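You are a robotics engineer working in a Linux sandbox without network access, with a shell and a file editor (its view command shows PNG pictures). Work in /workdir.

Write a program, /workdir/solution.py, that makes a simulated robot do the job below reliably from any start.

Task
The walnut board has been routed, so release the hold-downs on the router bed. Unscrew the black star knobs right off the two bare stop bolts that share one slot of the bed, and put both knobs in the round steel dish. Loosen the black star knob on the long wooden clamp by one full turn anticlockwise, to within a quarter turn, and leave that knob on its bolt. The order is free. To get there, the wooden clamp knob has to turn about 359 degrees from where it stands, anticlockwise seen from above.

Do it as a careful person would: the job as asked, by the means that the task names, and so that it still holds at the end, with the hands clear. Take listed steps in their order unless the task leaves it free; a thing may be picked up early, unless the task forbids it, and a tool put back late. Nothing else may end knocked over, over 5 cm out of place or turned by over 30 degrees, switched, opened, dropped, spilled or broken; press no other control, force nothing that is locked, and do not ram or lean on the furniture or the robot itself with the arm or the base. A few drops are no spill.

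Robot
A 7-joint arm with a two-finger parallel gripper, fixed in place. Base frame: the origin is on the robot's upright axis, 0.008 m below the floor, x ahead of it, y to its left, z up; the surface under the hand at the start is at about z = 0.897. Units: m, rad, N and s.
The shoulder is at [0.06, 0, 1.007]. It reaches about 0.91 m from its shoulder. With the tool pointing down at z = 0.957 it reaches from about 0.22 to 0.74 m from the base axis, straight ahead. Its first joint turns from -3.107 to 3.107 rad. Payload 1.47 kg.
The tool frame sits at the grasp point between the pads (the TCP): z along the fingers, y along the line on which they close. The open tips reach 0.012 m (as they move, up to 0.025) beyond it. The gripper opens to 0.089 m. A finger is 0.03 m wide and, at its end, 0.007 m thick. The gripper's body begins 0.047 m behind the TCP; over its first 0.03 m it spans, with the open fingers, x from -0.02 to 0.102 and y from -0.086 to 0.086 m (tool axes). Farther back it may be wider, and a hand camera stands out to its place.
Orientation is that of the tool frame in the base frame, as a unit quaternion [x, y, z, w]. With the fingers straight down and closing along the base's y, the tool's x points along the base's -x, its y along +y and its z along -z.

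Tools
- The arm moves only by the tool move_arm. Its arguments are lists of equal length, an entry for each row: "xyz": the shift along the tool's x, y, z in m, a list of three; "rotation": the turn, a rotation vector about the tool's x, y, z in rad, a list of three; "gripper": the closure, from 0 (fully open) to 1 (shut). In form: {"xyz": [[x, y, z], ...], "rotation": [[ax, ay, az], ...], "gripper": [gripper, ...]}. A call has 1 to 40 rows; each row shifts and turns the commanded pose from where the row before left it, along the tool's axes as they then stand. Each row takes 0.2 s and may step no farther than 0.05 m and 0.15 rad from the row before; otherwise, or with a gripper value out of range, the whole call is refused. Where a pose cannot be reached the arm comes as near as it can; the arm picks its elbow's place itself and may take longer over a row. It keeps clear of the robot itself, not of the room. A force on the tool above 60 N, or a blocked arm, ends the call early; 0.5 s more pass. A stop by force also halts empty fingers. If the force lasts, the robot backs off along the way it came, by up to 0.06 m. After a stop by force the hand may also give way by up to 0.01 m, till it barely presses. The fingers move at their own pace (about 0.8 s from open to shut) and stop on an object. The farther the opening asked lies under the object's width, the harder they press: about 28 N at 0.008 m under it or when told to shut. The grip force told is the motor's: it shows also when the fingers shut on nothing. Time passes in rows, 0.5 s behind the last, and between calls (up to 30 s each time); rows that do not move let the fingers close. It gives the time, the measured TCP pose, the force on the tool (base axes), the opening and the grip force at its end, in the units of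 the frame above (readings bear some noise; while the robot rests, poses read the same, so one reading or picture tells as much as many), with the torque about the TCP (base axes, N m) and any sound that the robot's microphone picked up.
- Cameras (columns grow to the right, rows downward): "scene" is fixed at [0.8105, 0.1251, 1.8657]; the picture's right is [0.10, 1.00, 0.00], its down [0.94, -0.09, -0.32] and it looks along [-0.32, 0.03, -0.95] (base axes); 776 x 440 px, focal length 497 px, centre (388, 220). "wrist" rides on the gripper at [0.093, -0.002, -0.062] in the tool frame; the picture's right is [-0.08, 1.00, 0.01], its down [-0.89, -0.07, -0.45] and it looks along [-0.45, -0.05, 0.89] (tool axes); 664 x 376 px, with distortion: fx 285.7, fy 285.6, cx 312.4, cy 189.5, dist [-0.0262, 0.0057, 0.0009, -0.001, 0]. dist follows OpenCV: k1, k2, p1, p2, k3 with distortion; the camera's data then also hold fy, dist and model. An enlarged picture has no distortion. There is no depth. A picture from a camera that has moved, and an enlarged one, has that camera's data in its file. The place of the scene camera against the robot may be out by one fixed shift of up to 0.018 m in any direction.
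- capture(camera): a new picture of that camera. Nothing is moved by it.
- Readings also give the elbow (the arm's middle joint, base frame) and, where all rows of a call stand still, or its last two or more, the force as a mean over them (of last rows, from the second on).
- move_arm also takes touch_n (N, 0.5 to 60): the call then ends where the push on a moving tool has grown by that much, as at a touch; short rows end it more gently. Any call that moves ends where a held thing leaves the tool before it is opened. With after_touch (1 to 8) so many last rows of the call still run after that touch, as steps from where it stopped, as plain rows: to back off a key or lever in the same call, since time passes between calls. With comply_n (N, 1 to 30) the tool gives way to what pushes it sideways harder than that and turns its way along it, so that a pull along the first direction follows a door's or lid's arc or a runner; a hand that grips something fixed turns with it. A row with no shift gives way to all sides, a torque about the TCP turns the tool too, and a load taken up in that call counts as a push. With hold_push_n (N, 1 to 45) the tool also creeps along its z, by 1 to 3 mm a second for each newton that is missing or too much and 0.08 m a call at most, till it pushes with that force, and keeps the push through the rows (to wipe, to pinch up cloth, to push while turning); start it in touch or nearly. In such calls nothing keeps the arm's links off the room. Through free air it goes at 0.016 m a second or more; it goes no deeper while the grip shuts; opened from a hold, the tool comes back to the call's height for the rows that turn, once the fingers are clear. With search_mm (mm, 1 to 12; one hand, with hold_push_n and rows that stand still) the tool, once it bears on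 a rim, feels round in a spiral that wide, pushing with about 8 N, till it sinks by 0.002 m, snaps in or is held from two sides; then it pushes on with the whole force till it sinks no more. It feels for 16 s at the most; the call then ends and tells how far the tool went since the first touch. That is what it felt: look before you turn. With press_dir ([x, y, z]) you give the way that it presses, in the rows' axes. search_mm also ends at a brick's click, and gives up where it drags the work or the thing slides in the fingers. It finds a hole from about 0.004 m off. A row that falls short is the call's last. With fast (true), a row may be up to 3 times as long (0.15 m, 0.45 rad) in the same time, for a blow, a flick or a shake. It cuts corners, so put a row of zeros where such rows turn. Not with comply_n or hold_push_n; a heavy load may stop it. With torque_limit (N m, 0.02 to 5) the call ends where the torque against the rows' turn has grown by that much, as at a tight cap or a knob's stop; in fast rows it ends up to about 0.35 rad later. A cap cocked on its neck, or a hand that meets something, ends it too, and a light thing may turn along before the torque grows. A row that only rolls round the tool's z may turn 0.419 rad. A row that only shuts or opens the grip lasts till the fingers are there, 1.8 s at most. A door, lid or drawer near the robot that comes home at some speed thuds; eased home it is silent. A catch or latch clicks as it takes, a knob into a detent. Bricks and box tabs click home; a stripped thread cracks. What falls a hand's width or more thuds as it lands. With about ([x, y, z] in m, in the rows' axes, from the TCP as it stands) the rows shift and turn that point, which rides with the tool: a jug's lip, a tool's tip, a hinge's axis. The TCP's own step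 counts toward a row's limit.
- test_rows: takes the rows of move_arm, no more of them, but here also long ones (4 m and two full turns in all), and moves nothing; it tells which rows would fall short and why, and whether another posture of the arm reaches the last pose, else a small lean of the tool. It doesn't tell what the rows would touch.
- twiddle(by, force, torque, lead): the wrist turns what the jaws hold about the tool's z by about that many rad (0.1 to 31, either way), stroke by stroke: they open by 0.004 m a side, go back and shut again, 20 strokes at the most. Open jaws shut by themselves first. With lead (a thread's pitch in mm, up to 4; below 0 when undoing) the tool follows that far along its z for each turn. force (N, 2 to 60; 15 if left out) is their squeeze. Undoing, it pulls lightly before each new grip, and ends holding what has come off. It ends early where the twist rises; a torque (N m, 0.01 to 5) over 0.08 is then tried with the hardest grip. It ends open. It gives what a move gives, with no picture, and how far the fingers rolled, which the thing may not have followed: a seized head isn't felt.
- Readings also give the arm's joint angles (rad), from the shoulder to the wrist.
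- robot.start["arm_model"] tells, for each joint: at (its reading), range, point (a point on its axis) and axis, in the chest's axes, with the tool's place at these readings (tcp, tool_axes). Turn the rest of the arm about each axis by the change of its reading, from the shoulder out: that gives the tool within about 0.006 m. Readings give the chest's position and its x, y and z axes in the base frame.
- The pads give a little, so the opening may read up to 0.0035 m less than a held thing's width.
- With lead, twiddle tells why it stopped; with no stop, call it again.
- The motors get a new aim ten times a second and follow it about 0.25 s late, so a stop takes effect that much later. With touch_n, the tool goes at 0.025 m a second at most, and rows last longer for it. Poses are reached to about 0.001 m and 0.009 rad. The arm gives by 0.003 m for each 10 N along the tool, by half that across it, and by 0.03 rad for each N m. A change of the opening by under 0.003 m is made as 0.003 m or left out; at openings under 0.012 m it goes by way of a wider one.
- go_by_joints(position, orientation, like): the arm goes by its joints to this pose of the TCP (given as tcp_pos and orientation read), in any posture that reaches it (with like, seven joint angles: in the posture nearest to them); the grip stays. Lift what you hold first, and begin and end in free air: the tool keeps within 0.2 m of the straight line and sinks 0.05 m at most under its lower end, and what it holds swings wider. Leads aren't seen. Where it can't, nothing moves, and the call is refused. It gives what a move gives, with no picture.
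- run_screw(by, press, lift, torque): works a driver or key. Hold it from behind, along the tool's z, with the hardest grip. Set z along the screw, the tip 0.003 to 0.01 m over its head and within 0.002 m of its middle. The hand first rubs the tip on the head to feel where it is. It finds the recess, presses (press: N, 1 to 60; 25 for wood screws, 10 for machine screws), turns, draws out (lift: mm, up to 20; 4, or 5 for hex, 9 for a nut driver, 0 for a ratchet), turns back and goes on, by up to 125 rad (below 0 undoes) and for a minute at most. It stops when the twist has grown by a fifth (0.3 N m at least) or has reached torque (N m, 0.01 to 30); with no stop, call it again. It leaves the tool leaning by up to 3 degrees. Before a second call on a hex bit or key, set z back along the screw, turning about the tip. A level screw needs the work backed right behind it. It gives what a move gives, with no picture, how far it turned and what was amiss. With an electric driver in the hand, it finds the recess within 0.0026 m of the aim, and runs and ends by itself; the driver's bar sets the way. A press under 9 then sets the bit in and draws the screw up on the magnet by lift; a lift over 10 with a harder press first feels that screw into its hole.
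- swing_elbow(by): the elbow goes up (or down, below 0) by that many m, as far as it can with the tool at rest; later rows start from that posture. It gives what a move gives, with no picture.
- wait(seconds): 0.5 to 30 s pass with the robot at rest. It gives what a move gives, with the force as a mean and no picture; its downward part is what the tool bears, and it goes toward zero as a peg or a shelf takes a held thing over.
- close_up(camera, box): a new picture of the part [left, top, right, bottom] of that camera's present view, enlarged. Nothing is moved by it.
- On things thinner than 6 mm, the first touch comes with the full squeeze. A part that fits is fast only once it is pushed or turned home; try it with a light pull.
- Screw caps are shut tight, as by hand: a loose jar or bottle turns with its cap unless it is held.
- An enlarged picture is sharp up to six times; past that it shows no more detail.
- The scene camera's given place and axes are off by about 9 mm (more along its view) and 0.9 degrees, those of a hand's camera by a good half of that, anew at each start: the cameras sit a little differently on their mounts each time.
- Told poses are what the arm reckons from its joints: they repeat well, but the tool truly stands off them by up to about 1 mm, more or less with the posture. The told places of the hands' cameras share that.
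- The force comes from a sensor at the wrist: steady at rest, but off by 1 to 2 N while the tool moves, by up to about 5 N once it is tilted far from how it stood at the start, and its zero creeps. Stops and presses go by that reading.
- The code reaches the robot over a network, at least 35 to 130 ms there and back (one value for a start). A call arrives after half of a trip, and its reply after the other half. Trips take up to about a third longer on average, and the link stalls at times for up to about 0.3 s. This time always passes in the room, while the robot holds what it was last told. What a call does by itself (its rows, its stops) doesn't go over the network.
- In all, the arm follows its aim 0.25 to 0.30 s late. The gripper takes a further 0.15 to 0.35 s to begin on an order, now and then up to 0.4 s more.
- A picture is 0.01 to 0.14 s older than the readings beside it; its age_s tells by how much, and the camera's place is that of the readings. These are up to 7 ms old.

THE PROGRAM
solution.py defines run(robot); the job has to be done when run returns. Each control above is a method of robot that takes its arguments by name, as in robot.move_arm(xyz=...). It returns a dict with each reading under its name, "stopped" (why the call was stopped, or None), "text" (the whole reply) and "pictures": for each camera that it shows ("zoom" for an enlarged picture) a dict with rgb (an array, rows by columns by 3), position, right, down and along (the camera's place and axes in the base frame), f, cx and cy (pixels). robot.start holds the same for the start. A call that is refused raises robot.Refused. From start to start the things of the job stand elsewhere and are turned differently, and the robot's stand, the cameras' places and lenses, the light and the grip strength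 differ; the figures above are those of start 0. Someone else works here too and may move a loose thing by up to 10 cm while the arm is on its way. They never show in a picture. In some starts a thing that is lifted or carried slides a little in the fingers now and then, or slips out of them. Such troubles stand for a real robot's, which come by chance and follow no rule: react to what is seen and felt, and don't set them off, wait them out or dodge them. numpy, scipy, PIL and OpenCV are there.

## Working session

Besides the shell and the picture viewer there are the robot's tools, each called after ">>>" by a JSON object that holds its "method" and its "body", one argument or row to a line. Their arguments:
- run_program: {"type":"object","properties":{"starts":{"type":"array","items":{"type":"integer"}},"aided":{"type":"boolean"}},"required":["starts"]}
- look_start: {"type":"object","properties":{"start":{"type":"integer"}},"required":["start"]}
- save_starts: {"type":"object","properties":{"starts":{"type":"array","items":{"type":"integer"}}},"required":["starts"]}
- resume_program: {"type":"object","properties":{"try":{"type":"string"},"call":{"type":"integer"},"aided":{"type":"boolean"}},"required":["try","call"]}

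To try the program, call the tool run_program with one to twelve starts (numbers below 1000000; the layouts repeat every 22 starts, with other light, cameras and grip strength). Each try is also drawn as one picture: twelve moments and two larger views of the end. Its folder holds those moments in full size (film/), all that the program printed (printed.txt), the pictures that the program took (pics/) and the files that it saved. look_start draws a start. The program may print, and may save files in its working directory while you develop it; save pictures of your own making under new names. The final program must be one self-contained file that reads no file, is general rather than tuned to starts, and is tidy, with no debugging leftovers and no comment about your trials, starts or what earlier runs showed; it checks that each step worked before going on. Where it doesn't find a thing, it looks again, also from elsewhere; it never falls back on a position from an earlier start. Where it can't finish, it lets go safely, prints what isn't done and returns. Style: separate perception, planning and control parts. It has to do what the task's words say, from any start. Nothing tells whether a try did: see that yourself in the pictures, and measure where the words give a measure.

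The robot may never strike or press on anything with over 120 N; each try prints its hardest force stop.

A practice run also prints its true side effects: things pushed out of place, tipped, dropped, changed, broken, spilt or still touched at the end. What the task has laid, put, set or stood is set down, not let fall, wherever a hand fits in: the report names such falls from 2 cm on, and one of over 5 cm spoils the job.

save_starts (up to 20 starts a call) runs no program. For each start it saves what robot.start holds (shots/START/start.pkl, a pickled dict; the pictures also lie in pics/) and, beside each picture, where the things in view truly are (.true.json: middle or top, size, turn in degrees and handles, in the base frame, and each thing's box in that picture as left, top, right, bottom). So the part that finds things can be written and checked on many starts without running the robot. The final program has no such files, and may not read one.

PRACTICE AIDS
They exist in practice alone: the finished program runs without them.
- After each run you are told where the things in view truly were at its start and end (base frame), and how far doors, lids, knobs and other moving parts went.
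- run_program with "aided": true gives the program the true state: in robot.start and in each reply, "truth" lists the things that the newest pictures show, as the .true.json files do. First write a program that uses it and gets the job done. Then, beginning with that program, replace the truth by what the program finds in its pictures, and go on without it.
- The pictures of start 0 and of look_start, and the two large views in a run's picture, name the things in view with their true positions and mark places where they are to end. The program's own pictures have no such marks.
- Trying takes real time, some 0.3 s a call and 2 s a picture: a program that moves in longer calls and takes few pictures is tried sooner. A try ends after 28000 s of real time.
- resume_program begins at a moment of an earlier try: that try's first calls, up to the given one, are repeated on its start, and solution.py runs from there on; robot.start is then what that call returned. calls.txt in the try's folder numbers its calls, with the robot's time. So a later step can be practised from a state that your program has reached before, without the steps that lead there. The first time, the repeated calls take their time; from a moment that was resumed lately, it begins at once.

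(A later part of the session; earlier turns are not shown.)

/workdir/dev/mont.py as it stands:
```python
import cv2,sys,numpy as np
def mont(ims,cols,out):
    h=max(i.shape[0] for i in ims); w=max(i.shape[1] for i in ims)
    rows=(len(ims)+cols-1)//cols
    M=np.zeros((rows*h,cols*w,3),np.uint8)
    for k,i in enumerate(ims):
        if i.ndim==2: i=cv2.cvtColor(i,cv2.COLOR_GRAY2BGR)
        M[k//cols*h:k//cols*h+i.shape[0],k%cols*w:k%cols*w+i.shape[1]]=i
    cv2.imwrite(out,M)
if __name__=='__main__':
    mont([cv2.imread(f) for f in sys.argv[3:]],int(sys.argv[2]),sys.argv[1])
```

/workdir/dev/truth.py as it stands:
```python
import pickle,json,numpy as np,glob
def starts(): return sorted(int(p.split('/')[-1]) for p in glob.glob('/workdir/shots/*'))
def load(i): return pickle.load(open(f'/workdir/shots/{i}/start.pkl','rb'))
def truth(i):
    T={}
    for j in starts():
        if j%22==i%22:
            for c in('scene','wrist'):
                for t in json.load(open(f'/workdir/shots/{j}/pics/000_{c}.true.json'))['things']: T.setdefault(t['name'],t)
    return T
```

>>> {"method": "run_program", "body": {
  "starts": [3,5,13,17],
  "aided": true
}}

```text
start 3: the program ran to its end; ended at 89 s after 66 calls; force stops 0; side effects: none; picture: runs/006_start3/film.png
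truly, at the start (base frame, m): front stop bolt middle [0.597, 0.215, 0.93], slid to -0.484 (shut -0.493, open 1.029); knob dish middle [0.722, 0.026, 0.946], turned 26.0 degrees; rear stop bolt middle [0.706, 0.317, 0.93], slid to -0.6669 (shut -0.824, open 0.698); wooden clamp knob middle [0.503, 0.575, 0.989], turned to -126.5 degrees (shut -180.0, open 1800.0); front stop knob middle [0.596, 0.216, 0.95], turned -47.0 degrees; secondary mouse button middle [0.21, 0.397, 0.945], slid to -0.0 (shut 0.0, open 0.002); scroll wheel middle [0.214, 0.41, 0.945], turned to 0.0 degrees (shut 0.0, open 360.0); primary mouse button middle [0.217, 0.423, 0.945], slid to -0.0 (shut 0.0, open 0.002); jog wheel middle [0.356, 0.532, 0.974], turned to 0.0 degrees (shut 0.0, open 360.0); brush cup middle [0.481, -0.016, 0.975], turned 159.0 degrees; computer mouse middle [0.186, 0.417, 0.94], turned -14.0 degrees; step selector dial middle [0.415, 0.571, 0.974], turned to 0.0 degrees (shut -35.0, open 35.0); jog pendant middle [0.396, 0.576, 0.942], turned -42.0 degrees; axis selector dial middle [0.389, 0.595, 0.974], turned to -15.0 degrees (shut -45.0, open 45.0); rear stop knob middle [0.707, 0.317, 0.95], turned -47.0 degrees; emergency stop button middle [0.434, 0.618, 0.983], slid to 0.0 (shut 0.0, open 0.005)
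truly, at the end (base frame, m): knob dish middle [0.722, 0.026, 0.946], turned 26.0 degrees; wooden clamp knob middle [0.503, 0.575, 0.989], turned to -126.5 degrees (shut -180.0, open 1800.0); front stop knob middle [0.596, 0.216, 0.95], turned -47.0 degrees; brush cup middle [0.481, -0.016, 0.975], turned 159.0 degrees; glue bottle middle [0.716, -0.214, 1.016], turned 46.0 degrees; seat slat middle [0.967, 0.018, 0.928], turned 42.0 degrees; rear stop knob middle [0.707, 0.317, 0.95], turned -47.0 degrees; eraser middle [0.963, 0.214, 0.927], turned -88.0 degrees; seat slat middle [1.025, -0.033, 0.94], turned 42.0 degrees; seat slat middle [1.02, -0.033, 0.928], turned 39.0 degrees; spiral bit middle [0.992, -0.236, 0.928], turned -69.0 degrees
truly, parts that move: front stop bolt slides from -493 (shut) to 1029 (open) mm: -484 at the start, -484 to -484 on the way, -484 at the end; rear stop bolt slides from -824 (shut) to 698 (open) mm: -666.9 at the start, -666.9 to -666.9 on the way, -666.9 at the end; wooden clamp knob turns from -180 (shut) to 1800 (open) degrees: -126.5 at the start, -126.5 to -126.5 on the way, -126.5 at the end; secondary mouse button slides from 0 (shut) to 2 (open) mm: -0 at the start, -0 to -0 on the way, -0 at the end; scroll wheel turns from 0 (shut) to 360 (open) degrees: 0 at the start, 0 to 0 on the way, 0 at the end; primary mouse button slides from 0 (shut) to 2 (open) mm: -0 at the start, -0 to -0 on the way, -0 at the end; jog wheel turns from 0 (shut) to 360 (open) degrees: 0 at the start, 0 to 0 on the way, 0 at the end; step selector dial turns from -35 (shut) to 35 (open) degrees: 0 at the start, 0 to 0 on the way, 0 at the end
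, 0.9991] err [ 0.4  0.2 -0.4] [0.1 0.2 0.2] F [0.0, 0.2, 0.0] T 0.0 w 0.0888 ff 0.1 j [0.145, 0.374, 0.293, 1.48, -0.106, 1.307, -1.527] 
front t 21.7 p [0.5973, 0.2149, 1.0647] err [ 0.3 -0.1  0.2] [ 0.3 -0.1 -0.1] F [-0.2, 0.2, 0.1] T -0.01 w 0.0888 ff 0.0 j [0.073, 0.393, 0.415, 1.281, -0.152, 1.496, -2.375] 
front t 23.1 p [0.5973, 0.2146, 0.9995] err [ 0.3 -0.4 -0. ] [ 0.2  0.1 -0.2] F [-0.1, 0.2, 0.2] T 0.0 w 0.0888 ff 0.0 j [0.051, 0.382, 0.412, 1.484, -0.152, 1.306, -2.368] 
rear t 29.4 p [0.7058, 0.3164, 1.0449] err [-0.2 -0.6  0.4] [0.2 0.1 0.2] F [-0.6, 0.5, -0.1] T -0.04 w 0.0888 ff 0.0 j [0.436, 0.586, 0.028, 1.141, -0.014, 1.031, 0.003] 
rear t 31.0 p [0.7063, 0.3174, 0.9943] err [ 0.3  0.4 -0.2] [ 0.  -0.1  0. ] F [-0.2, 0.7, -0.2] T -0.03 w 0.0888 ff 0.0 j [0.609, 0.649, -0.15, 1.176, -0.138, 0.998, 0.628] 
rear t 33.6 p [0.7063, 0.318, 0.9953] err [0.3 1.  0.8] [ 0.1 -0.2  0.2] F [-0.4, 0.8, 0.1] T -0.04 w 0.0888 ff 0.1 j [0.227, 0.681, 0.264, 1.133, 0.086, 1.04, -0.71] 
clamp t 40.4 p [0.5028, 0.575, 1.0819] err [-0.2  0.   0.9] [ 0.2 -0.1  0. ] F [-0.4, 0.5, -0.1] T -0.05 w 0.0888 ff 0.0 j [0.757, 0.534, 0.234, 1.185, -0.155, 0.946, 0.075] 
clamp t 42.0 p [0.5033, 0.5748, 1.0321] err [ 0.3 -0.2  1.1] [0.2 0.1 0.1] F [-0.6, 0.8, -0.1] T -0.06 w 0.0888 ff 0.0 j [0.963, 0.59, 0.03, 1.199, -0.342, 0.963, 0.735] 
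clamp t 44.7 p [0.503, 0.575, 1.0312] err [-0.  -0.   0.2] [ 0.1 -0.2  0.2] F [-0.5, 0.7, 0.1] T -0.03 w 0.0888 ff 0.1 j [0.52, 0.665, 0.499, 1.155, -0.005, 0.988, -0.679] 
dish t 52.5 p [0.683, 0.0841, 1.0145] err [-0.4 -0.3 -0.5] [ 0.5 -0.1  0.1] F [-0.1, 0.3, 0.1] T 0.0 w 0.0488 ff 0.1 j [-0.086, 0.593, 0.351, 1.117, -0.188, 1.459, -1.929] 
dish t 54.0 p [0.712, 0.0394, 1.0568] err [-10.   13.4 -13.2] [ 0.  -0.   0.1] F [0.0, 0.5, -0.1] T 0.0 w 0.0488 ff 0.0 j [0.002, 0.934, 0.281, 0.382, -0.232, 1.836, -2.046] 
dish t 55.6 p [0.6972, 0.0605, 0.9968] err [-10.4  12.8 -13.2] [ 0.1  0.1 -0.2] F [-0.1, 0.3, 0.0] T 0.0 w 0.0488 ff 0.0 j [-0.031, 0.635, 0.209, 1.077, -0.124, 1.442, -1.998] 
dish t 57.1 p [0.7261, 0.017, 0.9968] err [-10.2  12.7 -13.2] [ 0.1  0.1 -0.1] F [0.1, 0.2, 0.1] T 0.0 w 0.0488 ff 0.0 j [-0.059, 0.803, 0.19, 0.796, -0.136, 1.553, -2.077] 
probe 0 tip above bed 0.0152 [0.1, 0.0, 0.3] [0.15, 0.147, 0.049]
probe 0.025 tip above bed 0.0152 [-0.3, 0.4, 0.7] [0.15, 0.147, 0.049]
probe 0.036 tip above bed 0.0154 [0.3, 0.4, 0.2] [0.15, 0.147, 0.049]
probe 0.042 tip above bed 0.0152 [-0.2, 0.3, 0.8] [0.15, 0.147, 0.049]

start 5: the program ran to its end; ended at 97 s after 74 calls; force stops 0; side effects: none; picture: runs/006_start5/film.png
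truly, at the start (base frame, m): front stop bolt middle [0.503, 0.273, 0.833], slid to -0.4305 (shut -0.438, open 0.916); knob dish middle [0.585, 0.113, 0.844], turned -168.0 degrees; rear stop bolt middle [0.585, 0.376, 0.833], slid to -0.5932 (shut -0.733, open 0.621); wooden clamp knob middle [0.373, 0.577, 0.885], turned to -128.2 degrees (shut -180.0, open 1800.0); lid middle [0.708, 0.282, 1.051], turned 89.0 degrees; front stop knob middle [0.502, 0.274, 0.851], turned -38.0 degrees; rear stop knob middle [0.586, 0.376, 0.851], turned -38.0 degrees; mineral spirits middle [0.708, 0.282, 0.942], turned 89.0 degrees; jog wheel middle [0.25, 0.52, 0.872], turned to 0.0 degrees (shut 0.0, open 360.0); step selector dial middle [0.297, 0.562, 0.873], turned to 0.0 degrees (shut -35.0, open 35.0); wooden clamp washer middle [0.373, 0.577, 0.853], slid to -0.0005 (shut -0.002, open 0.007); primary mouse button middle [0.158, 0.381, 0.846], slid to -0.0 (shut 0.0, open 0.001); scroll wheel middle [0.151, 0.371, 0.846], turned to 0.0 degrees (shut 0.0, open 360.0); secondary mouse button middle [0.144, 0.361, 0.846], slid to -0.0 (shut 0.0, open 0.001); wooden clamp arm middle [0.39, 0.594, 0.842], turned to 0.0 degrees (shut 0.0, open 80.0); axis selector dial middle [0.27, 0.579, 0.873], turned to -15.0 degrees (shut -45.0, open 45.0)
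truly, at the end (base frame, m): front stop bolt middle [0.503, 0.273, 0.833], slid to -0.4305 (shut -0.438, open 0.916); knob dish middle [0.586, 0.113, 0.844], turned -168.0 degrees; wooden clamp knob middle [0.373, 0.577, 0.885], turned to -128.2 degrees (shut -180.0, open 1800.0); glue bottle middle [0.605, -0.055, 0.909], turned -36.0 degrees; front stop knob middle [0.502, 0.274, 0.851], turned -38.0 degrees; mineral spirits middle [0.708, 0.282, 0.942], turned 89.0 degrees; lid middle [0.708, 0.282, 1.051], turned 89.0 degrees; brush cup middle [0.757, -0.01, 0.873], turned 179.0 degrees; rear stop knob middle [0.586, 0.376, 0.851], turned -38.0 degrees; seat slat middle [0.854, 0.168, 0.831], turned 60.0 degrees; eraser middle [0.798, 0.343, 0.831], turned -24.0 degrees; seat slat middle [0.925, 0.108, 0.842], turned 55.0 degrees; seat slat middle [0.921, 0.107, 0.831], turned 52.0 degrees
truly, parts that move: front stop bolt slides from -438 (shut) to 916 (open) mm: -430.5 at the start, -430.5 to -430.5 on the way, -430.5 at the end; rear stop bolt slides from -733 (shut) to 621 (open) mm: -593.2 at the start, -593.2 to -593.2 on the way, -593.2 at the end; wooden clamp knob turns from -180 (shut) to 1800 (open) degrees: -128.2 at the start, -128.2 to -128.2 on the way, -128.2 at the end; jog wheel turns from 0 (shut) to 360 (open) degrees: 0 at the start, 0 to 0 on the way, 0 at the end; step selector dial turns from -35 (shut) to 35 (open) degrees: 0 at the start, 0 to 0 on the way, 0 at the end; wooden clamp washer slides from -2 (shut) to 7 (open) mm: -0.5 at the start, -0.5 to -0.5 on the way, -0.5 at the end; primary mouse button slides from 0 (shut) to 1 (open) mm: -0 at the start, -0 to -0 on the way, -0 at the end; scroll wheel turns from 0 (shut)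 to 360 (open) degrees: 0 at the start, 0 to 0 on the way, 0 at the end
 err [ 0.8 -0.6  0. ] [-0.   0.1  0.1] F [-0.1, -0.5, 0.1] T 0.01 w 0.0888 ff 0.0 j [0.305, 0.457, 0.325, 1.812, -0.045, 0.529, -0.291] 
rear t 35.4 p [0.5854, 0.3754, 0.8983] err [ 0.4 -0.6 -0.4] [-0.1 -0.1 -0. ] F [0.0, -0.3, -0.1] T 0.0 w 0.0888 ff 0.0 j [0.305, 0.723, 0.476, 1.283, -0.33, 1.213, -1.326] 
rear t 37.8 p [0.5855, 0.3757, 0.964] err [ 0.5 -0.3  0.3] [ 0.1 -0.1  0. ] F [0.0, -0.1, -0.4] T 0.0 w 0.0888 ff 0.1 j [0.248, 0.728, 0.632, 1.131, -0.41, 1.401, -2.173] 
rear t 39.5 p [0.5858, 0.3756, 0.8986] err [ 0.8 -0.4 -0.1] [-0.  -0.1 -0.1] F [0.2, -0.8, 0.0] T 0.01 w 0.0888 ff 0.1 j [0.201, 0.77, 0.653, 1.272, -0.464, 1.246, -2.131] 
clamp t 45.6 p [0.3741, 0.5771, 0.9971] err [1.  0.1 0.1] [-0.   0.1 -0.1] F [0.0, -0.2, -0.1] T 0.01 w 0.0888 ff 0.0 j [0.894, 0.754, 0.358, 0.902, -0.241, 1.522, 0.278] 
clamp t 47.3 p [0.3738, 0.5771, 0.9266] err [ 0.8  0.  -0.4] [-0.1 -0.2 -0.2] F [-0.3, -1.0, -0.3] T 0.03 w 0.0888 ff 0.2 j [0.801, 0.443, 0.332, 1.726, -0.356, 0.642, 0.429] 
clamp t 50.3 p [0.3735, 0.5769, 0.9325] err [ 0.5 -0.1  0.5] [-0.1 -0.1  0.1] F [0.0, -0.3, 0.1] T 0.0 w 0.0888 ff 0.0 j [0.742, 0.775, 0.565, 1.122, -0.396, 1.347, -0.86] 
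clamp t 52.8 p [0.374, 0.5776, 0.9971] err [1.  0.6 0.1] [ 0.   0.3 -0.2] F [-0.6, -0.5, 0.1] T -0.01 w 0.0888 ff 0.2 j [0.747, 0.82, 0.691, 0.887, -0.48, 1.566, -1.724] 
clamp t 54.4 p [0.374, 0.5772, 0.9317] err [ 1.   0.2 -0.3] [ 0.   0.  -0.2] F [0.1, -0.3, -0.3] T 0.01 w 0.0888 ff 0.0 j [0.679, 0.81, 0.689, 1.115, -0.489, 1.37, -1.688] 
dish t 62.4 p [0.5531, 0.175, 0.9075] err [-0.  -0.3 -0.5] [-0.   0.2 -0.1] F [-0.1, -0.2, 0.0] T 0.01 w 0.0488 ff 0.0 j [-0.117, 0.265, 0.497, 1.92, -0.15, 0.993, -1.597] 
dish t 64.2 p [0.5848, 0.1125, 0.9629] err [-0.2 -0.5 -0.1] [-0.   0.2 -0.1] F [-0.2, -0.1, 0.1] T 0.0 w 0.0488 ff 0.1 j [-0.199, 0.25, 0.457, 1.77, -0.12, 1.152, -1.749] 
dish t 66.1 p [0.5728, 0.1361, 0.903] err [-0.4 -0.  -0. ] [-0.   0.2 -0.1] F [0.0, -0.3, -0.1] T 0.01 w 0.0488 ff 0.1 j [-0.161, 0.293, 0.461, 1.894, -0.155, 0.991, -1.676] 
dish t 67.8 p [0.5965, 0.0895, 0.903] err [-0.4 -0.3 -0. ] [-0.   0.2 -0.1] F [0.2, -0.2, 0.1] T 0.0 w 0.0488 ff 0.1 j [-0.215, 0.333, 0.426, 1.834, -0.161, 1.009, -1.768] 
probe 0 tip above bed 0.0117 [0.0, -0.1, 0.2] [0.146, 0.142, 0.037]
probe 0.025 tip above bed 0.0115 [-0.1, -0.6, 0.1] [0.146, 0.142, 0.037]
probe 0.036 tip above bed 0.0116 [-0.3, -0.7, 0.4] [0.146, 0.142, 0.037]
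probe 0.042 tip above bed 0.0116 [-0.5, -0.6, 0.2] [0.146, 0.142, 0.037]

start 13: the program ran to its end; ended at 93 s after 74 calls; force stops 0; side effects: none; picture: runs/006_start13/film.png
truly, at the start (base frame, m): front stop bolt middle [0.522, 0.19, 0.821], slid to -0.4243 (shut -0.432, open 0.902); knob dish middle [0.525, -0.023, 0.834], turned 2.0 degrees; rear stop bolt middle [0.623, 0.271, 0.821], slid to -0.5845 (shut -0.722, open 0.612); wooden clamp knob middle [0.463, 0.511, 0.873], turned to -129.1 degrees (shut -180.0, open 1800.0); primary mouse button middle [0.193, 0.335, 0.834], slid to -0.0 (shut 0.0, open 0.001); scroll wheel middle [0.182, 0.336, 0.834], turned to 0.0 degrees (shut 0.0, open 360.0); secondary mouse button middle [0.17, 0.337, 0.834], slid to -0.0 (shut 0.0, open 0.001); computer mouse middle [0.183, 0.361, 0.83], turned -93.0 degrees; jog wheel middle [0.333, 0.483, 0.86], turned to 0.0 degrees (shut 0.0, open 360.0); step selector dial middle [0.387, 0.513, 0.86], turned to 0.0 degrees (shut -35.0, open 35.0); axis selector dial middle [0.365, 0.536, 0.86], turned to -15.0 degrees (shut -45.0, open 45.0); jog pendant middle [0.37, 0.519, 0.832], turned -46.0 degrees; emergency stop button middle [0.406, 0.553, 0.868], slid to 0.0 (shut 0.0, open 0.004); brass setting block middle [0.328, 0.593, 0.823], turned -51.0 degrees; wooden clamp arm middle [0.484, 0.524, 0.83], turned to 0.0 degrees (shut 0.0, open 80.0); pendant cord middle [0.213, 0.547, 0.684]
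truly, at the end (base frame, m): knob dish middle [0.525, -0.023, 0.834], turned 2.0 degrees; wooden clamp knob middle [0.463, 0.511, 0.873], turned to -129.1 degrees (shut -180.0, open 1800.0); front stop knob middle [0.521, 0.191, 0.839], turned -51.0 degrees; mineral spirits middle [0.715, 0.151, 0.928], turned 134.0 degrees; lid middle [0.715, 0.151, 1.036], turned 134.0 degrees; seat slat middle [0.805, -0.003, 0.819], turned 42.0 degrees; rear stop knob middle [0.624, 0.271, 0.839], turned -51.0 degrees; seat slat middle [0.832, -0.074, 0.83], turned 41.0 degrees; seat slat middle [0.828, -0.074, 0.819], turned 38.0 degrees; spiral bit middle [0.821, -0.22, 0.82], turned 172.0 degrees; eraser middle [0.847, 0.129, 0.819], turned -44.0 degrees
truly, parts that move: front stop bolt slides from -432 (shut) to 902 (open) mm: -424.3 at the start, -424.3 to -424.3 on the way, -424.3 at the end; rear stop bolt slides from -722 (shut) to 612 (open) mm: -584.5 at the start, -584.5 to -584.5 on the way, -584.5 at the end; wooden clamp knob turns from -180 (shut) to 1800 (open) degrees: -129.1 at the start, -129.1 to -129.1 on the way, -129.1 at the end; primary mouse button slides from 0 (shut) to 1 (open) mm: -0 at the start, -0 to -0 on the way, -0 at the end; scroll wheel turns from 0 (shut) to 360 (open) degrees: 0 at the start, 0 to 0 on the way, 0 at the end; secondary mouse button slides from 0 (shut) to 1 (open) mm: -0 at the start, -0 to -0 on the way, -0 at the end; jog wheel turns from 0 (shut) to 360 (open) degrees: 0 at the start, 0 to 0 on the way, 0 at the end; step selector dial turns from -35 (shut) to 35 (open) degrees: 0 at the start, 0 to 0 on the way, 0 at the end
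0.6228, 0.2713, 0.8826] err [-0.2  0.3  0.9] [-0.3  0.   0.1] F [-0.2, 0.0, -0.1] T 0.0 w 0.0888 ff 0.0 j [0.346, 0.389, 0.096, 1.922, 0.12, 0.466, -0.349] 
rear t 33.5 p [0.6232, 0.2715, 0.8873] err [0.2 0.5 0.5] [ 0.2  0.1 -0.2] F [0.0, -0.1, -0.1] T 0.0 w 0.0888 ff 0.0 j [0.276, 0.611, 0.232, 1.44, -0.143, 1.108, -1.363] 
rear t 35.8 p [0.6229, 0.2709, 0.9517] err [-0.1 -0.1 -0.1] [-0.2 -0.2 -0.3] F [-0.1, 0.0, 0.1] T 0.0 w 0.0888 ff 0.1 j [0.175, 0.585, 0.394, 1.321, -0.229, 1.279, -2.192] 
rear t 37.3 p [0.6229, 0.2715, 0.8872] err [-0.1  0.5  0.4] [-0.2 -0.1 -0.3] F [0.1, 0.0, 0.0] T 0.0 w 0.0888 ff 0.3 j [0.168, 0.63, 0.384, 1.436, -0.253, 1.122, -2.171] 
clamp t 43.3 p [0.4623, 0.5113, 0.9848] err [-0.7  0.3 -0.2] [-0.1 -0.   0.1] F [0.0, 0.0, 0.0] T 0.0 w 0.0888 ff 0.1 j [0.82, 0.684, 0.148, 1.026, -0.096, 1.438, 0.271] 
clamp t 44.8 p [0.4631, 0.5112, 0.9157] err [0.1 0.2 0.7] [-0.2 -0.2 -0.2] F [-0.1, 0.0, -0.2] T 0.0 w 0.0888 ff 0.0 j [0.838, 0.421, 0.096, 1.768, -0.239, 0.593, 0.419] 
clamp t 47.7 p [0.4629, 0.5115, 0.9209] err [-0.1  0.5  0.9] [-0.1 -0.1 -0. ] F [0.0, 0.0, 0.0] T -0.01 w 0.0888 ff 0.1 j [0.667, 0.714, 0.375, 1.201, -0.257, 1.272, -0.864] 
clamp t 50.0 p [0.4633, 0.5111, 0.9854] err [0.3 0.1 0.4] [ 0.1  0.1 -0. ] F [0.0, 0.2, 0.1] T 0.0 w 0.0888 ff 0.1 j [0.613, 0.731, 0.527, 1.021, -0.342, 1.466, -1.712] 
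clamp t 51.6 p [0.4632, 0.5109, 0.9202] err [ 0.2 -0.1  0.2] [ 0.1  0.1 -0.2] F [-0.1, -0.1, 0.0] T 0.0 w 0.0888 ff 0.0 j [0.578, 0.738, 0.52, 1.203, -0.354, 1.286, -1.686] 
dish t 59.2 p [0.524, 0.0468, 0.8998] err [ 0.  -0.1 -0.2] [ 0.1 -0.1  0.1] F [-0.1, 0.0, 0.1] T 0.0 w 0.0488 ff 0.1 j [-0.073, 0.07, 0.176, 2.164, -0.014, 0.908, -1.477] 
dish t 60.9 p [0.525, -0.0231, 0.955] err [ 0.  -0.1  0. ] [ 0.1 -0.1  0.1] F [0.1, 0.0, 0.0] T -0.01 w 0.0488 ff 0.0 j [-0.152, -0.002, 0.101, 2.079, 0.002, 1.063, -1.639] 
dish t 62.6 p [0.5251, 0.0035, 0.8952] err [0.5 0.6 0.2] [0.2 0.  0.1] F [0.0, -0.1, 0.0] T 0.0 w 0.0488 ff 0.0 j [-0.119, 0.072, 0.127, 2.176, -0.01, 0.895, -1.573] 
dish t 64.0 p [0.5252, -0.0487, 0.8945] err [-0.1  0.3 -0.5] [ 0.1 -0.1  0.1] F [-0.1, 0.1, -0.1] T 0.0 w 0.0488 ff 0.1 j [-0.178, 0.08, 0.075, 2.166, -0.005, 0.895, -1.688] 
probe 0 tip above bed 0.0132 [-0.1, 0.0, 0.6] [0.15, 0.146, 0.042]
probe 0.025 tip above bed 0.0129 [-0.4, 0.2, 0.8] [0.15, 0.146, 0.042]
probe 0.036 tip above bed 0.0132 [-0.4, 0.1, 0.8] [0.15, 0.146, 0.042]
probe 0.042 tip above bed 0.0132 [-0.2, 0.2, 0.8] [0.15, 0.146, 0.042]

start 17: the program crashed; ended at 15 s after 15 calls; force stops 0; side effects: none; picture: runs/006_start17/film.png
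truly, at the start (base frame, m): front stop bolt middle [0.512, 0.225, 0.839], slid to -0.43 (shut -0.438, open 0.915); knob dish middle [0.478, 0.029, 0.851], turned -121.0 degrees; rear stop bolt middle [0.606, 0.317, 0.839], slid to -0.5925 (shut -0.732, open 0.62); wooden clamp knob middle [0.422, 0.543, 0.891], turned to -128.3 degrees (shut -180.0, open 1800.0); front stop knob middle [0.511, 0.226, 0.857], turned -46.0 degrees
truly, at the end (base frame, m): knob dish middle [0.478, 0.029, 0.851], turned -121.0 degrees; rear stop bolt middle [0.606, 0.317, 0.839], slid to -0.5925 (shut -0.732, open 0.62); wooden clamp knob middle [0.422, 0.543, 0.891], turned to -128.3 degrees (shut -180.0, open 1800.0); secondary mouse button middle [0.165, 0.367, 0.852], slid to -0.0 (shut 0.0, open 0.001); scroll wheel middle [0.169, 0.379, 0.852], turned to 0.0 degrees (shut 0.0, open 360.0); primary mouse button middle [0.173, 0.39, 0.852], slid to -0.0 (shut 0.0, open 0.001); computer mouse middle [0.144, 0.387, 0.848], turned -19.0 degrees; jog wheel middle [0.293, 0.502, 0.878], turned to 0.0 degrees (shut 0.0, open 360.0); front stop knob middle [0.511, 0.226, 0.857], turned -46.0 degrees; jog pendant middle [0.327, 0.542, 0.85], turned -41.0 degrees; step selector dial middle [0.344, 0.538, 0.878], turned to 0.0 degrees (shut -35.0, open 35.0); axis selector dial middle [0.321, 0.559, 0.878], turned to -15.0 degrees (shut -45.0, open 45.0); pendant cord middle [0.166, 0.556, 0.7]; emergency stop button middle [0.36, 0.58, 0.887], slid to 0.0 (shut 0.0, open 0.004); brass setting block middle [0.277, 0.613, 0.841], turned -46.0 degrees
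truly, parts that move: front stop bolt slides from -438 (shut) to 915 (open) mm: -430 at the start, -430 to -430 on the way, -430 at the end; rear stop bolt slides from -732 (shut) to 620 (open) mm: -592.5 at the start, -592.5 to -592.5 on the way, -592.5 at the end; wooden clamp knob turns from -180 (shut) to 1800 (open) degrees: -128.3 at the start, -128.3 to -128.3 on the way, -128.3 at the end; secondary mouse button slides from 0 (shut) to 1 (open) mm: -0 at the start, -0 to -0 on the way, -0 at the end; scroll wheel turns from 0 (shut) to 360 (open) degrees: 0 at the start, 0 to 0 on the way, 0 at the end; primary mouse button slides from 0 (shut) to 1 (open) mm: -0 at the start, -0 to -0 on the way, -0 at the end; jog wheel turns from 0 (shut) to 360 (open) degrees: 0 at the start, 0 to 0 on the way, 0 at the end; step selector dial turns from -35 (shut) to 35 (open) degrees: 0 at the start, 0 to 0 on the way, 0 at the end
survey t 4.2 p [0.3653, 0.0888, 1.2004] err [ 4.250e+01 -2.388e+02 -1.000e-01] [  12.2   29.8 -144.2] F [0.0, -0.1, 0.2] T 0.01 w 0.089 ff 0.0 j [2.646, -1.18, -0.576, 1.51, -0.956, 2.735, -3.061] 
survey t 5.9 p [0.2578, 0.1125, 1.206] err [-140.9 -135.9    5.5] [  12.    29.8 -144.1] F [-0.1, 0.0, 0.1] T 0.0 w 0.089 ff 0.0 j [2.459, -1.073, -0.625, 1.655, -0.461, 2.496, -2.606] 
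survey t 7.5 p [0.1611, 0.1606, 1.2231] err [-290.3    8.3   22.6] [  12.3   29.4 -144.4] F [-0.5, 0.1, -0.2] T 0.02 w 0.089 ff 0.0 j [2.353, -0.946, -0.606, 1.747, -0.159, 2.239, -2.288] 
front t 13.7 p [0.1609, 0.1688, 0.9746] err [-351.1  -56.2    4.9] [  11.8   29.4 -144.2] F [-0.1, 0.2, -0.3] T -0.01 w 0.089 ff 0.1 j [2.039, -2.016, -0.538, 2.939, -0.778, 1.801, -2.655] 
front t 15.1 p [0.1639, 0.1967, 0.9107] err [-348.1  -28.3   10.9] [  11.9   29.7 -144.4] F [-0.2, 0.1, 0.1] T 0.0 w 0.089 ff 0.1 j [2.234, -1.593, -0.904, 2.815, -0.915, 1.738, -2.524] 
Traceback (most recent call last):
  File "solution.py", line 80, in run
    a.go(k+dz*UP,h,l,still=1);a.log(name);a.shot(name,P=k-0.007*UP,half=0.05)
                                          ~~~~~~^^^^^^^^^^^^^^^^^^^^^^^^^^^^^
  File "solution.py", line 42, in shot
    r=s.robot.capture(camera=cam) if P is None else zoom(s.robot,s,P,half,cam)
                                                    ~~~~^^^^^^^^^^^^^^^^^^^^^^
  File "solution.py", line 53, in zoom
    return robot.close_up(camera=cam,box=[int(max(0,u-h)),int(max(0,v-h)),int(min(W-1,u+h)),int(min(H-1,v+h))])
           ~~~~~~~~~~~~~~^^^^^^^^^^^^^^^^^^^^^^^^^^^^^^^^^^^^^^^^^^^^^^^^^^^^^^^^^^^^^^^^^^^^^^^^^^^^^^^^^^^^^^
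Refused: -102 is not a number from 0 to 664
```

```bash
cd /workdir/dev; cat >> truth.py <<'E'
import cv2
def shots(run):
    S=pickle.load(open(glob.glob(f'/workdir/runs/{run}/**/shots.pkl',recursive=True)[0],'rb'))
    for s in S: s['pic']['rgb']=cv2.imdecode(s['pic']['rgb'],1)
    return S
E
python3 -c "
from truth import *
from mont import mont
from scipy.spatial.transform import Rotation as Rot
for i in starts():
    s=load(i);R=Rot.from_quat(s['orientation']).as_matrix();T=truth(i)
    f=np.array(T['front stop bolt']['centre']);a=np.array(T['front stop bolt']['axis']);b=np.cross([0,0,1],a);d=s['tcp_pos']-f
    if i<22 or i in(32,39):print(i,np.round(s['tcp_pos'],2),round(np.degrees(np.arctan2(R[1,0],R[0,0]))),np.round(s['joint angles'],1),np.round([d@a,d@b],2))
S=shots('006_start5')+shots('006_start3')
mont([s['pic']['rgb'][...,::-1] for s in S if s['tag'] in('survey','dish','dishzoom')][:15],3,'m1.png')
"
```

```text
0 [0.26 0.43 1.15] 180 [ 1.1  0.   0.   1.5  0.   1.6 -2. ] [-0.03  0.51]
1 [0.38 0.1  1.14] 180 [ 1.4 -0.7 -0.7  2.  -0.4  1.7 -2.3] [-0.18  0.05]
2 [0.47 0.22 1.14] 180 [ 0.5 -0.   0.   1.6  0.   1.6 -2.6] [-0.04  0.16]
3 [0.37 0.25 1.18] 180 [ 0.7 -0.2 -0.   1.7 -0.   1.7 -2.5] [-0.14  0.18]
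4 [0.35 0.15 1.11] 180 [ 1.1 -0.6 -0.4  2.1 -0.2  1.6 -2.4] [-0.17  0.11]
5 [0.45 0.28 1.11] -180 [ 0.5  0.   0.1  1.6 -0.   1.5 -2.5] [-0.03  0.04]
6 [0.36 0.04 1.1 ] 180 [ 1.3 -0.9 -0.7  2.1 -0.5  1.7 -2.4] [-0.26  0.07]
7 [0.08 0.37 1.2 ] -180 [ 1.5 -0.3  0.   1.7  0.   1.8 -1.6] [-0.26  0.41]
8 [0.4  0.2  1.11] 180 [ 1.2 -0.3 -0.5  1.9 -0.2  1.5 -2.5] [-0.11  0.02]
9 [0.42 0.23 1.05] 180 [ 0.7 -0.2 -0.2  2.  -0.   1.3 -2.5] [-0.1   0.07]
10 [ 0.2  -0.46  1.15] 180 [-1.3  0.   0.   1.5  0.   1.6  1.9] [-0.06 -0.02]
11 [0.3  0.11 1.21] 180 [ 1.2 -0.7 -0.4  1.8 -0.3  1.9 -2.4] [-0.31  0.08]
12 [0.33 0.22 1.13] 180 [ 0.9 -0.4 -0.2  2.  -0.1  1.6 -2.4] [-0.09  0.18]
13 [0.2  0.35 1.04] 180 [ 1.2 -0.3  0.   2.2  0.   1.3 -1.9] [-0.15  0.33]
14 [0.24 0.38 1.08] -180 [ 1.1 -0.2  0.   1.9  0.   1.4 -2. ] [-0.08  0.33]
15 [0.22 0.46 1.03] 180 [ 1.2  0.   0.   1.8  0.   1.3 -1.9] [-0.02  0.29]
16 [0.36 0.39 1.07] 180 [ 0.9  0.   0.   1.7  0.   1.4 -2.2] [-0.01  0.21]
17 [ 0.39 -0.05  1.12] 180 [ 1.2 -0.8 -0.8  2.  -0.5  1.8 -2.7] [-0.28 -0.11]
18 [ 0.43 -0.14  1.02] -180 [-0.7 -0.3  0.3  2.2  0.1  1.2  2.7] [-0.3  -0.11]
19 [0.34 0.41 1.11] 180 [ 1.   0.1  0.   1.5 -0.   1.5 -2.2] [0.02 0.41]
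20 [0.41 0.24 1.04] 180 [ 0.8 -0.2 -0.2  2.  -0.   1.3 -2.5] [-0.08  0.22]
21 [ 0.42 -0.06  1.08] 180 [-1.6 -0.9  0.9  2.1  0.7  1.7  2.3] [-0.29 -0.04]
32 [ 0.32 -0.04  1.23] 180 [-1.4 -0.8  0.5  1.7  0.4  2.1  2.3] [-0.31  0.32]
39 [0.41 0.34 1.05] 180 [ 0.7  0.   0.   1.8  0.   1.4 -2.4] [0.01 0.16]
```

View /workdir/dev/m1.png

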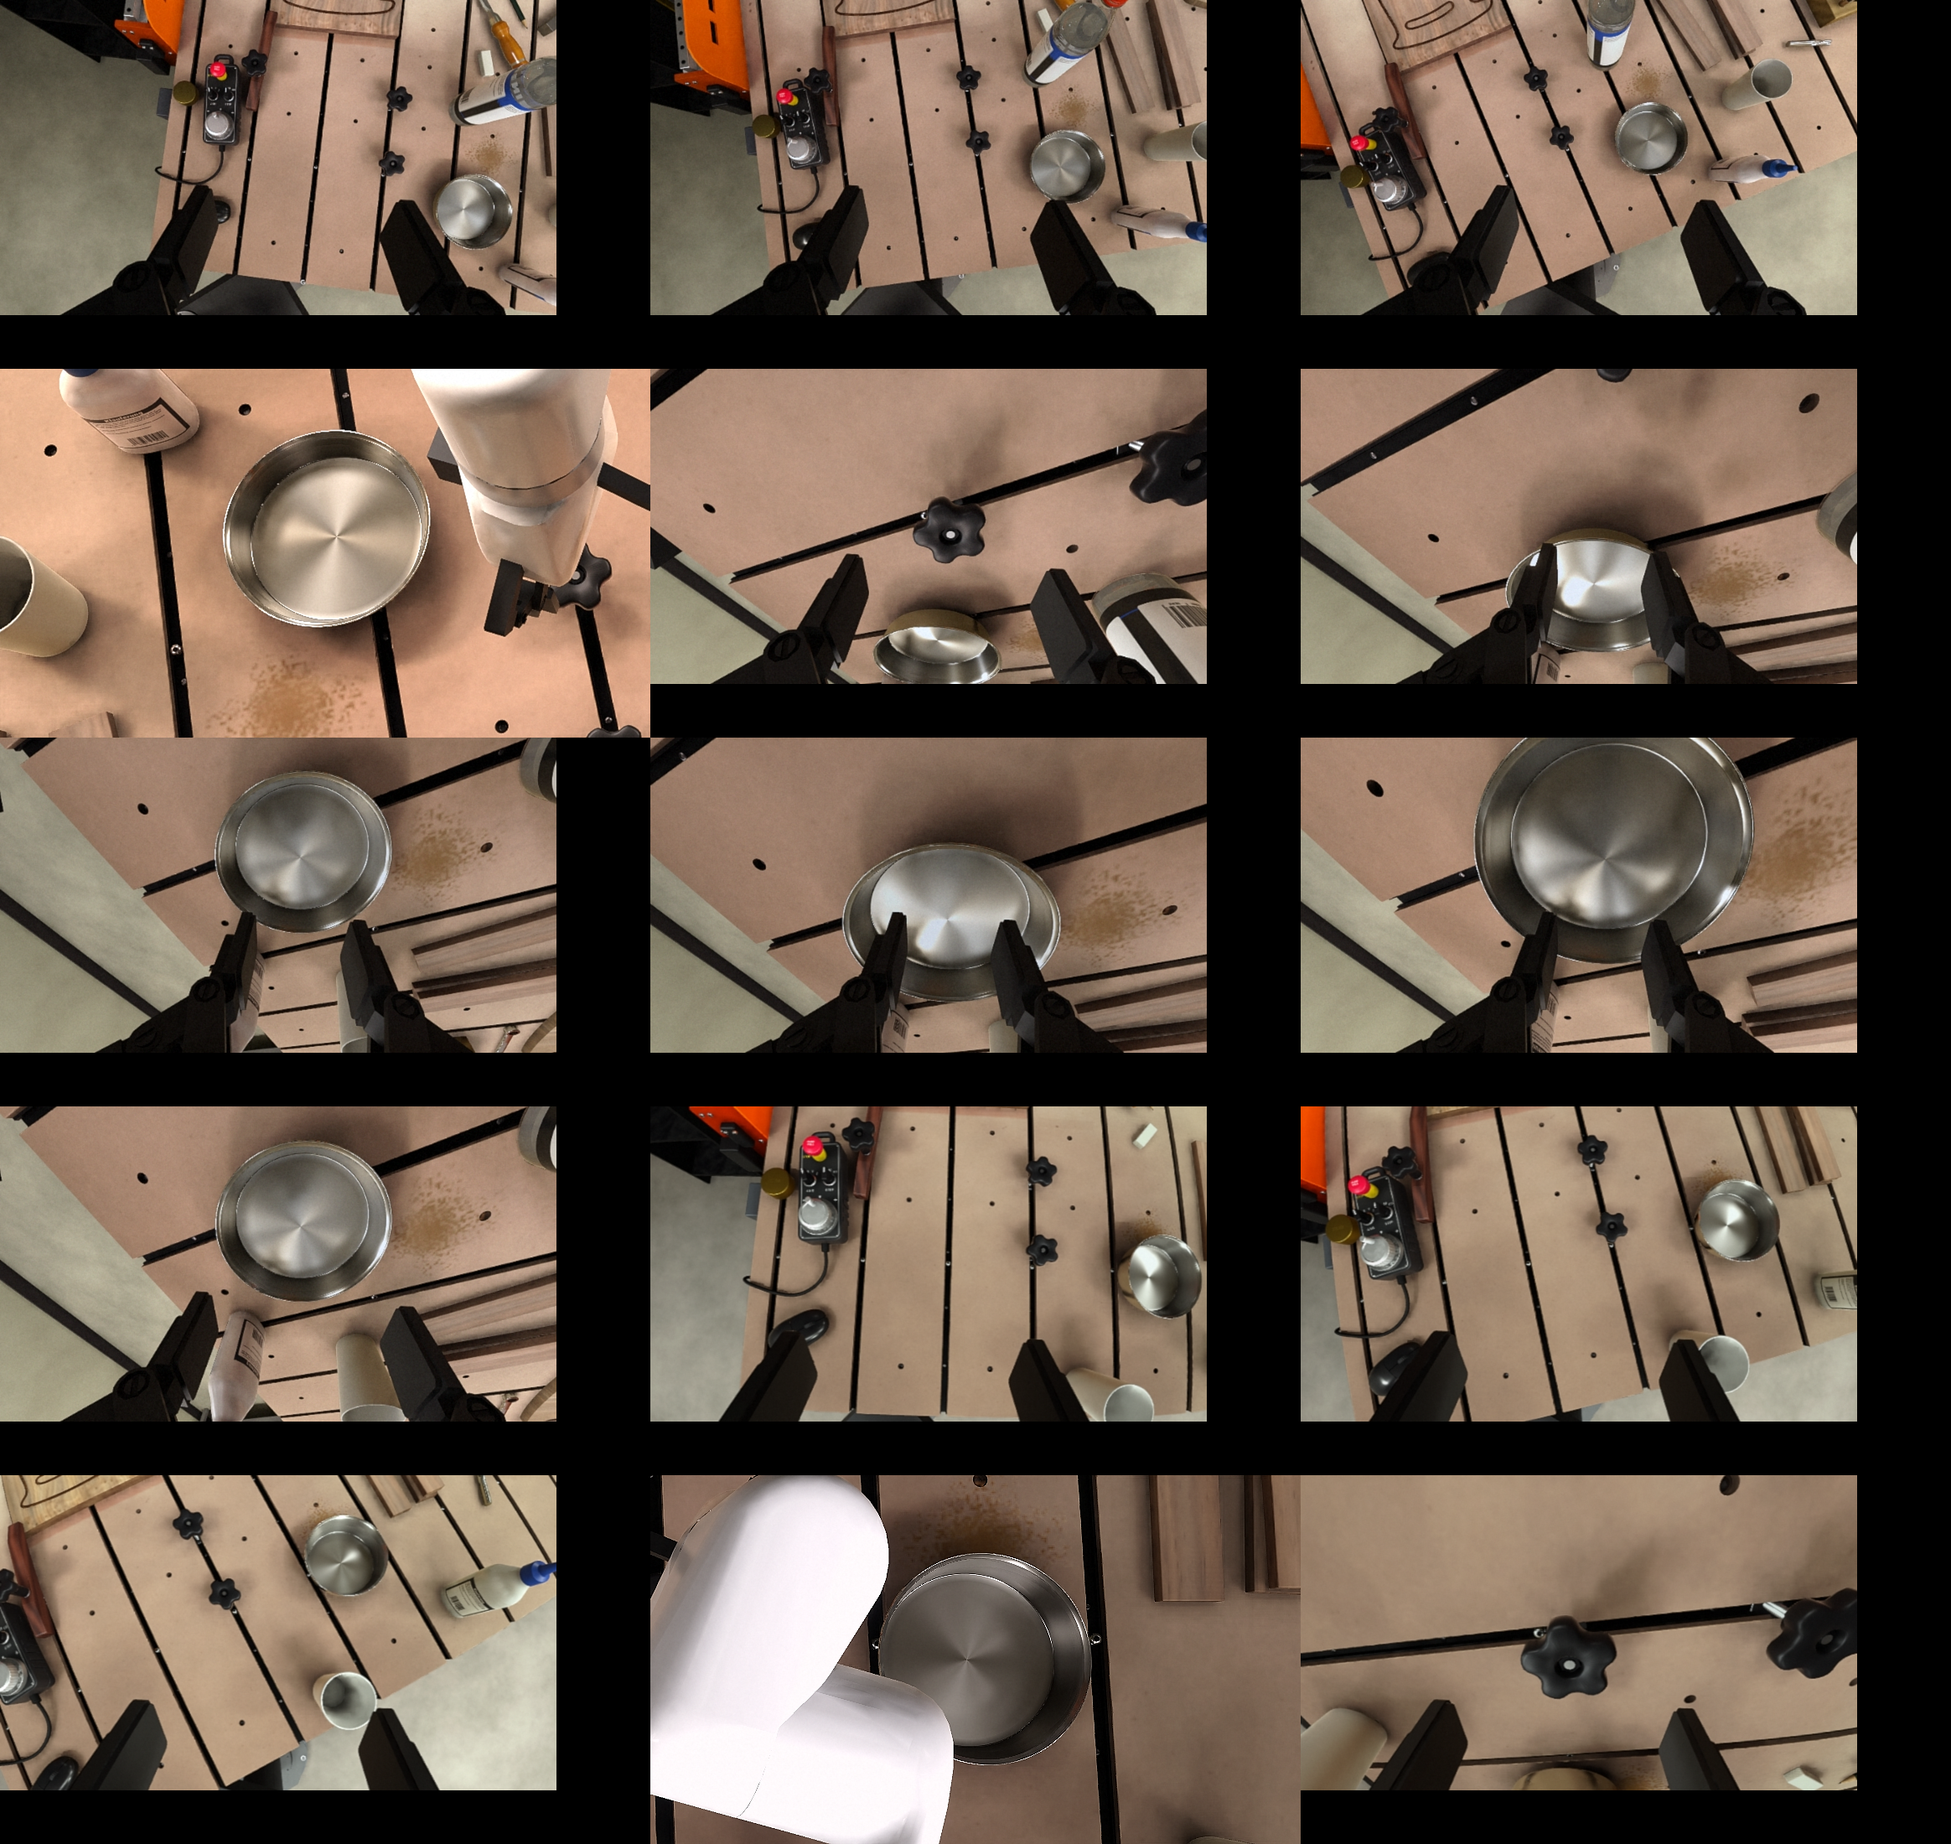

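```bash
cd /workdir/dev; cat > shape.py <<'E'
import json,cv2,numpy as np
def load(n):
    p={k:np.array(v) for k,v in json.load(open(f'../runs/005_start4/pics/{n}.json')).items()};p['rgb']=cv2.imread(f'../runs/005_start4/pics/{n}.png')[...,::-1].copy();return p
def samp(p,P):
    d=P-p['position'];z=d@p['along']
    return cv2.remap(p['rgb'],((d@p['right'])/z*p['f']+p['cx']).astype('f4'),((d@p['down'])/z*p['f']+p['cy']).astype('f4'),1)
p=load('004_zoom');c=np.array([0.547,0.179,0.838])
for it in range(4):
    ph=np.radians(np.arange(0,360,1.));r=np.arange(0.008,0.035,0.00005)
    P=c+r[None,:,None]*np.stack([np.cos(ph),np.sin(ph),0*ph],1)[:,None]
    I=samp(p,P)[...,0].astype(float);I[:,r<0.012]=0
    e=r[np.argmax(I>80,1)];ok=(I.max(1)>80)
    A=np.stack([np.ones(360)]+[f(k*ph) for k in(1,5,10,15) for f in(np.cos,np.sin)],1)
    w=ok*1.
    for _ in range(10):
        x=np.linalg.lstsq(A*w[:,None],e*w,rcond=None)[0];res=e-A@x;w=ok/(1+(res/0.0004)**2)
    c[:2]+=x[1:3]
psi=np.arctan2(x[4],x[3])/5
co=[x[0]]+[(x[3+2*i]+1j*x[4+2*i])*np.exp(-1j*5*(i+1)*psi) for i in range(3)]
R=sum(np.real(co));print(c,np.degrees(psi),R,np.round(np.array(co)/R,4),np.median(abs(res)))
ims=[]
for n in('016_zoom',):
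    p=load(n);t=np.cross(p['along'],[0,0,1]);t/=np.linalg.norm(t)
    u,v=np.meshgrid(np.arange(-0.035,0.035,0.0001),np.arange(0.01,-0.04,-0.0001))
    im=samp(p,np.array([0.547,0.179,0.843])+u[...,None]*t+v[...,None]*np.array([0,0,1]))[...,::-1]
    im=(255*(im/255.)**0.6).astype('u1');im[::50]=(0,255,0);im[:,::50]=(0,255,0);ims.append(im);print(p['position'])
cv2.imwrite('m1.png',np.hstack(ims))
E
python3 shape.py
```

```text
[0.54899541 0.18099611 0.838     ] -10.517953315443528 0.02567556847746222 [ 0.8837+0.j      0.1423+0.j     -0.0131-0.0002j -0.0128-0.j    ] 7.056972616666969e-05
[0.4456 0.2938 0.853 ]
```

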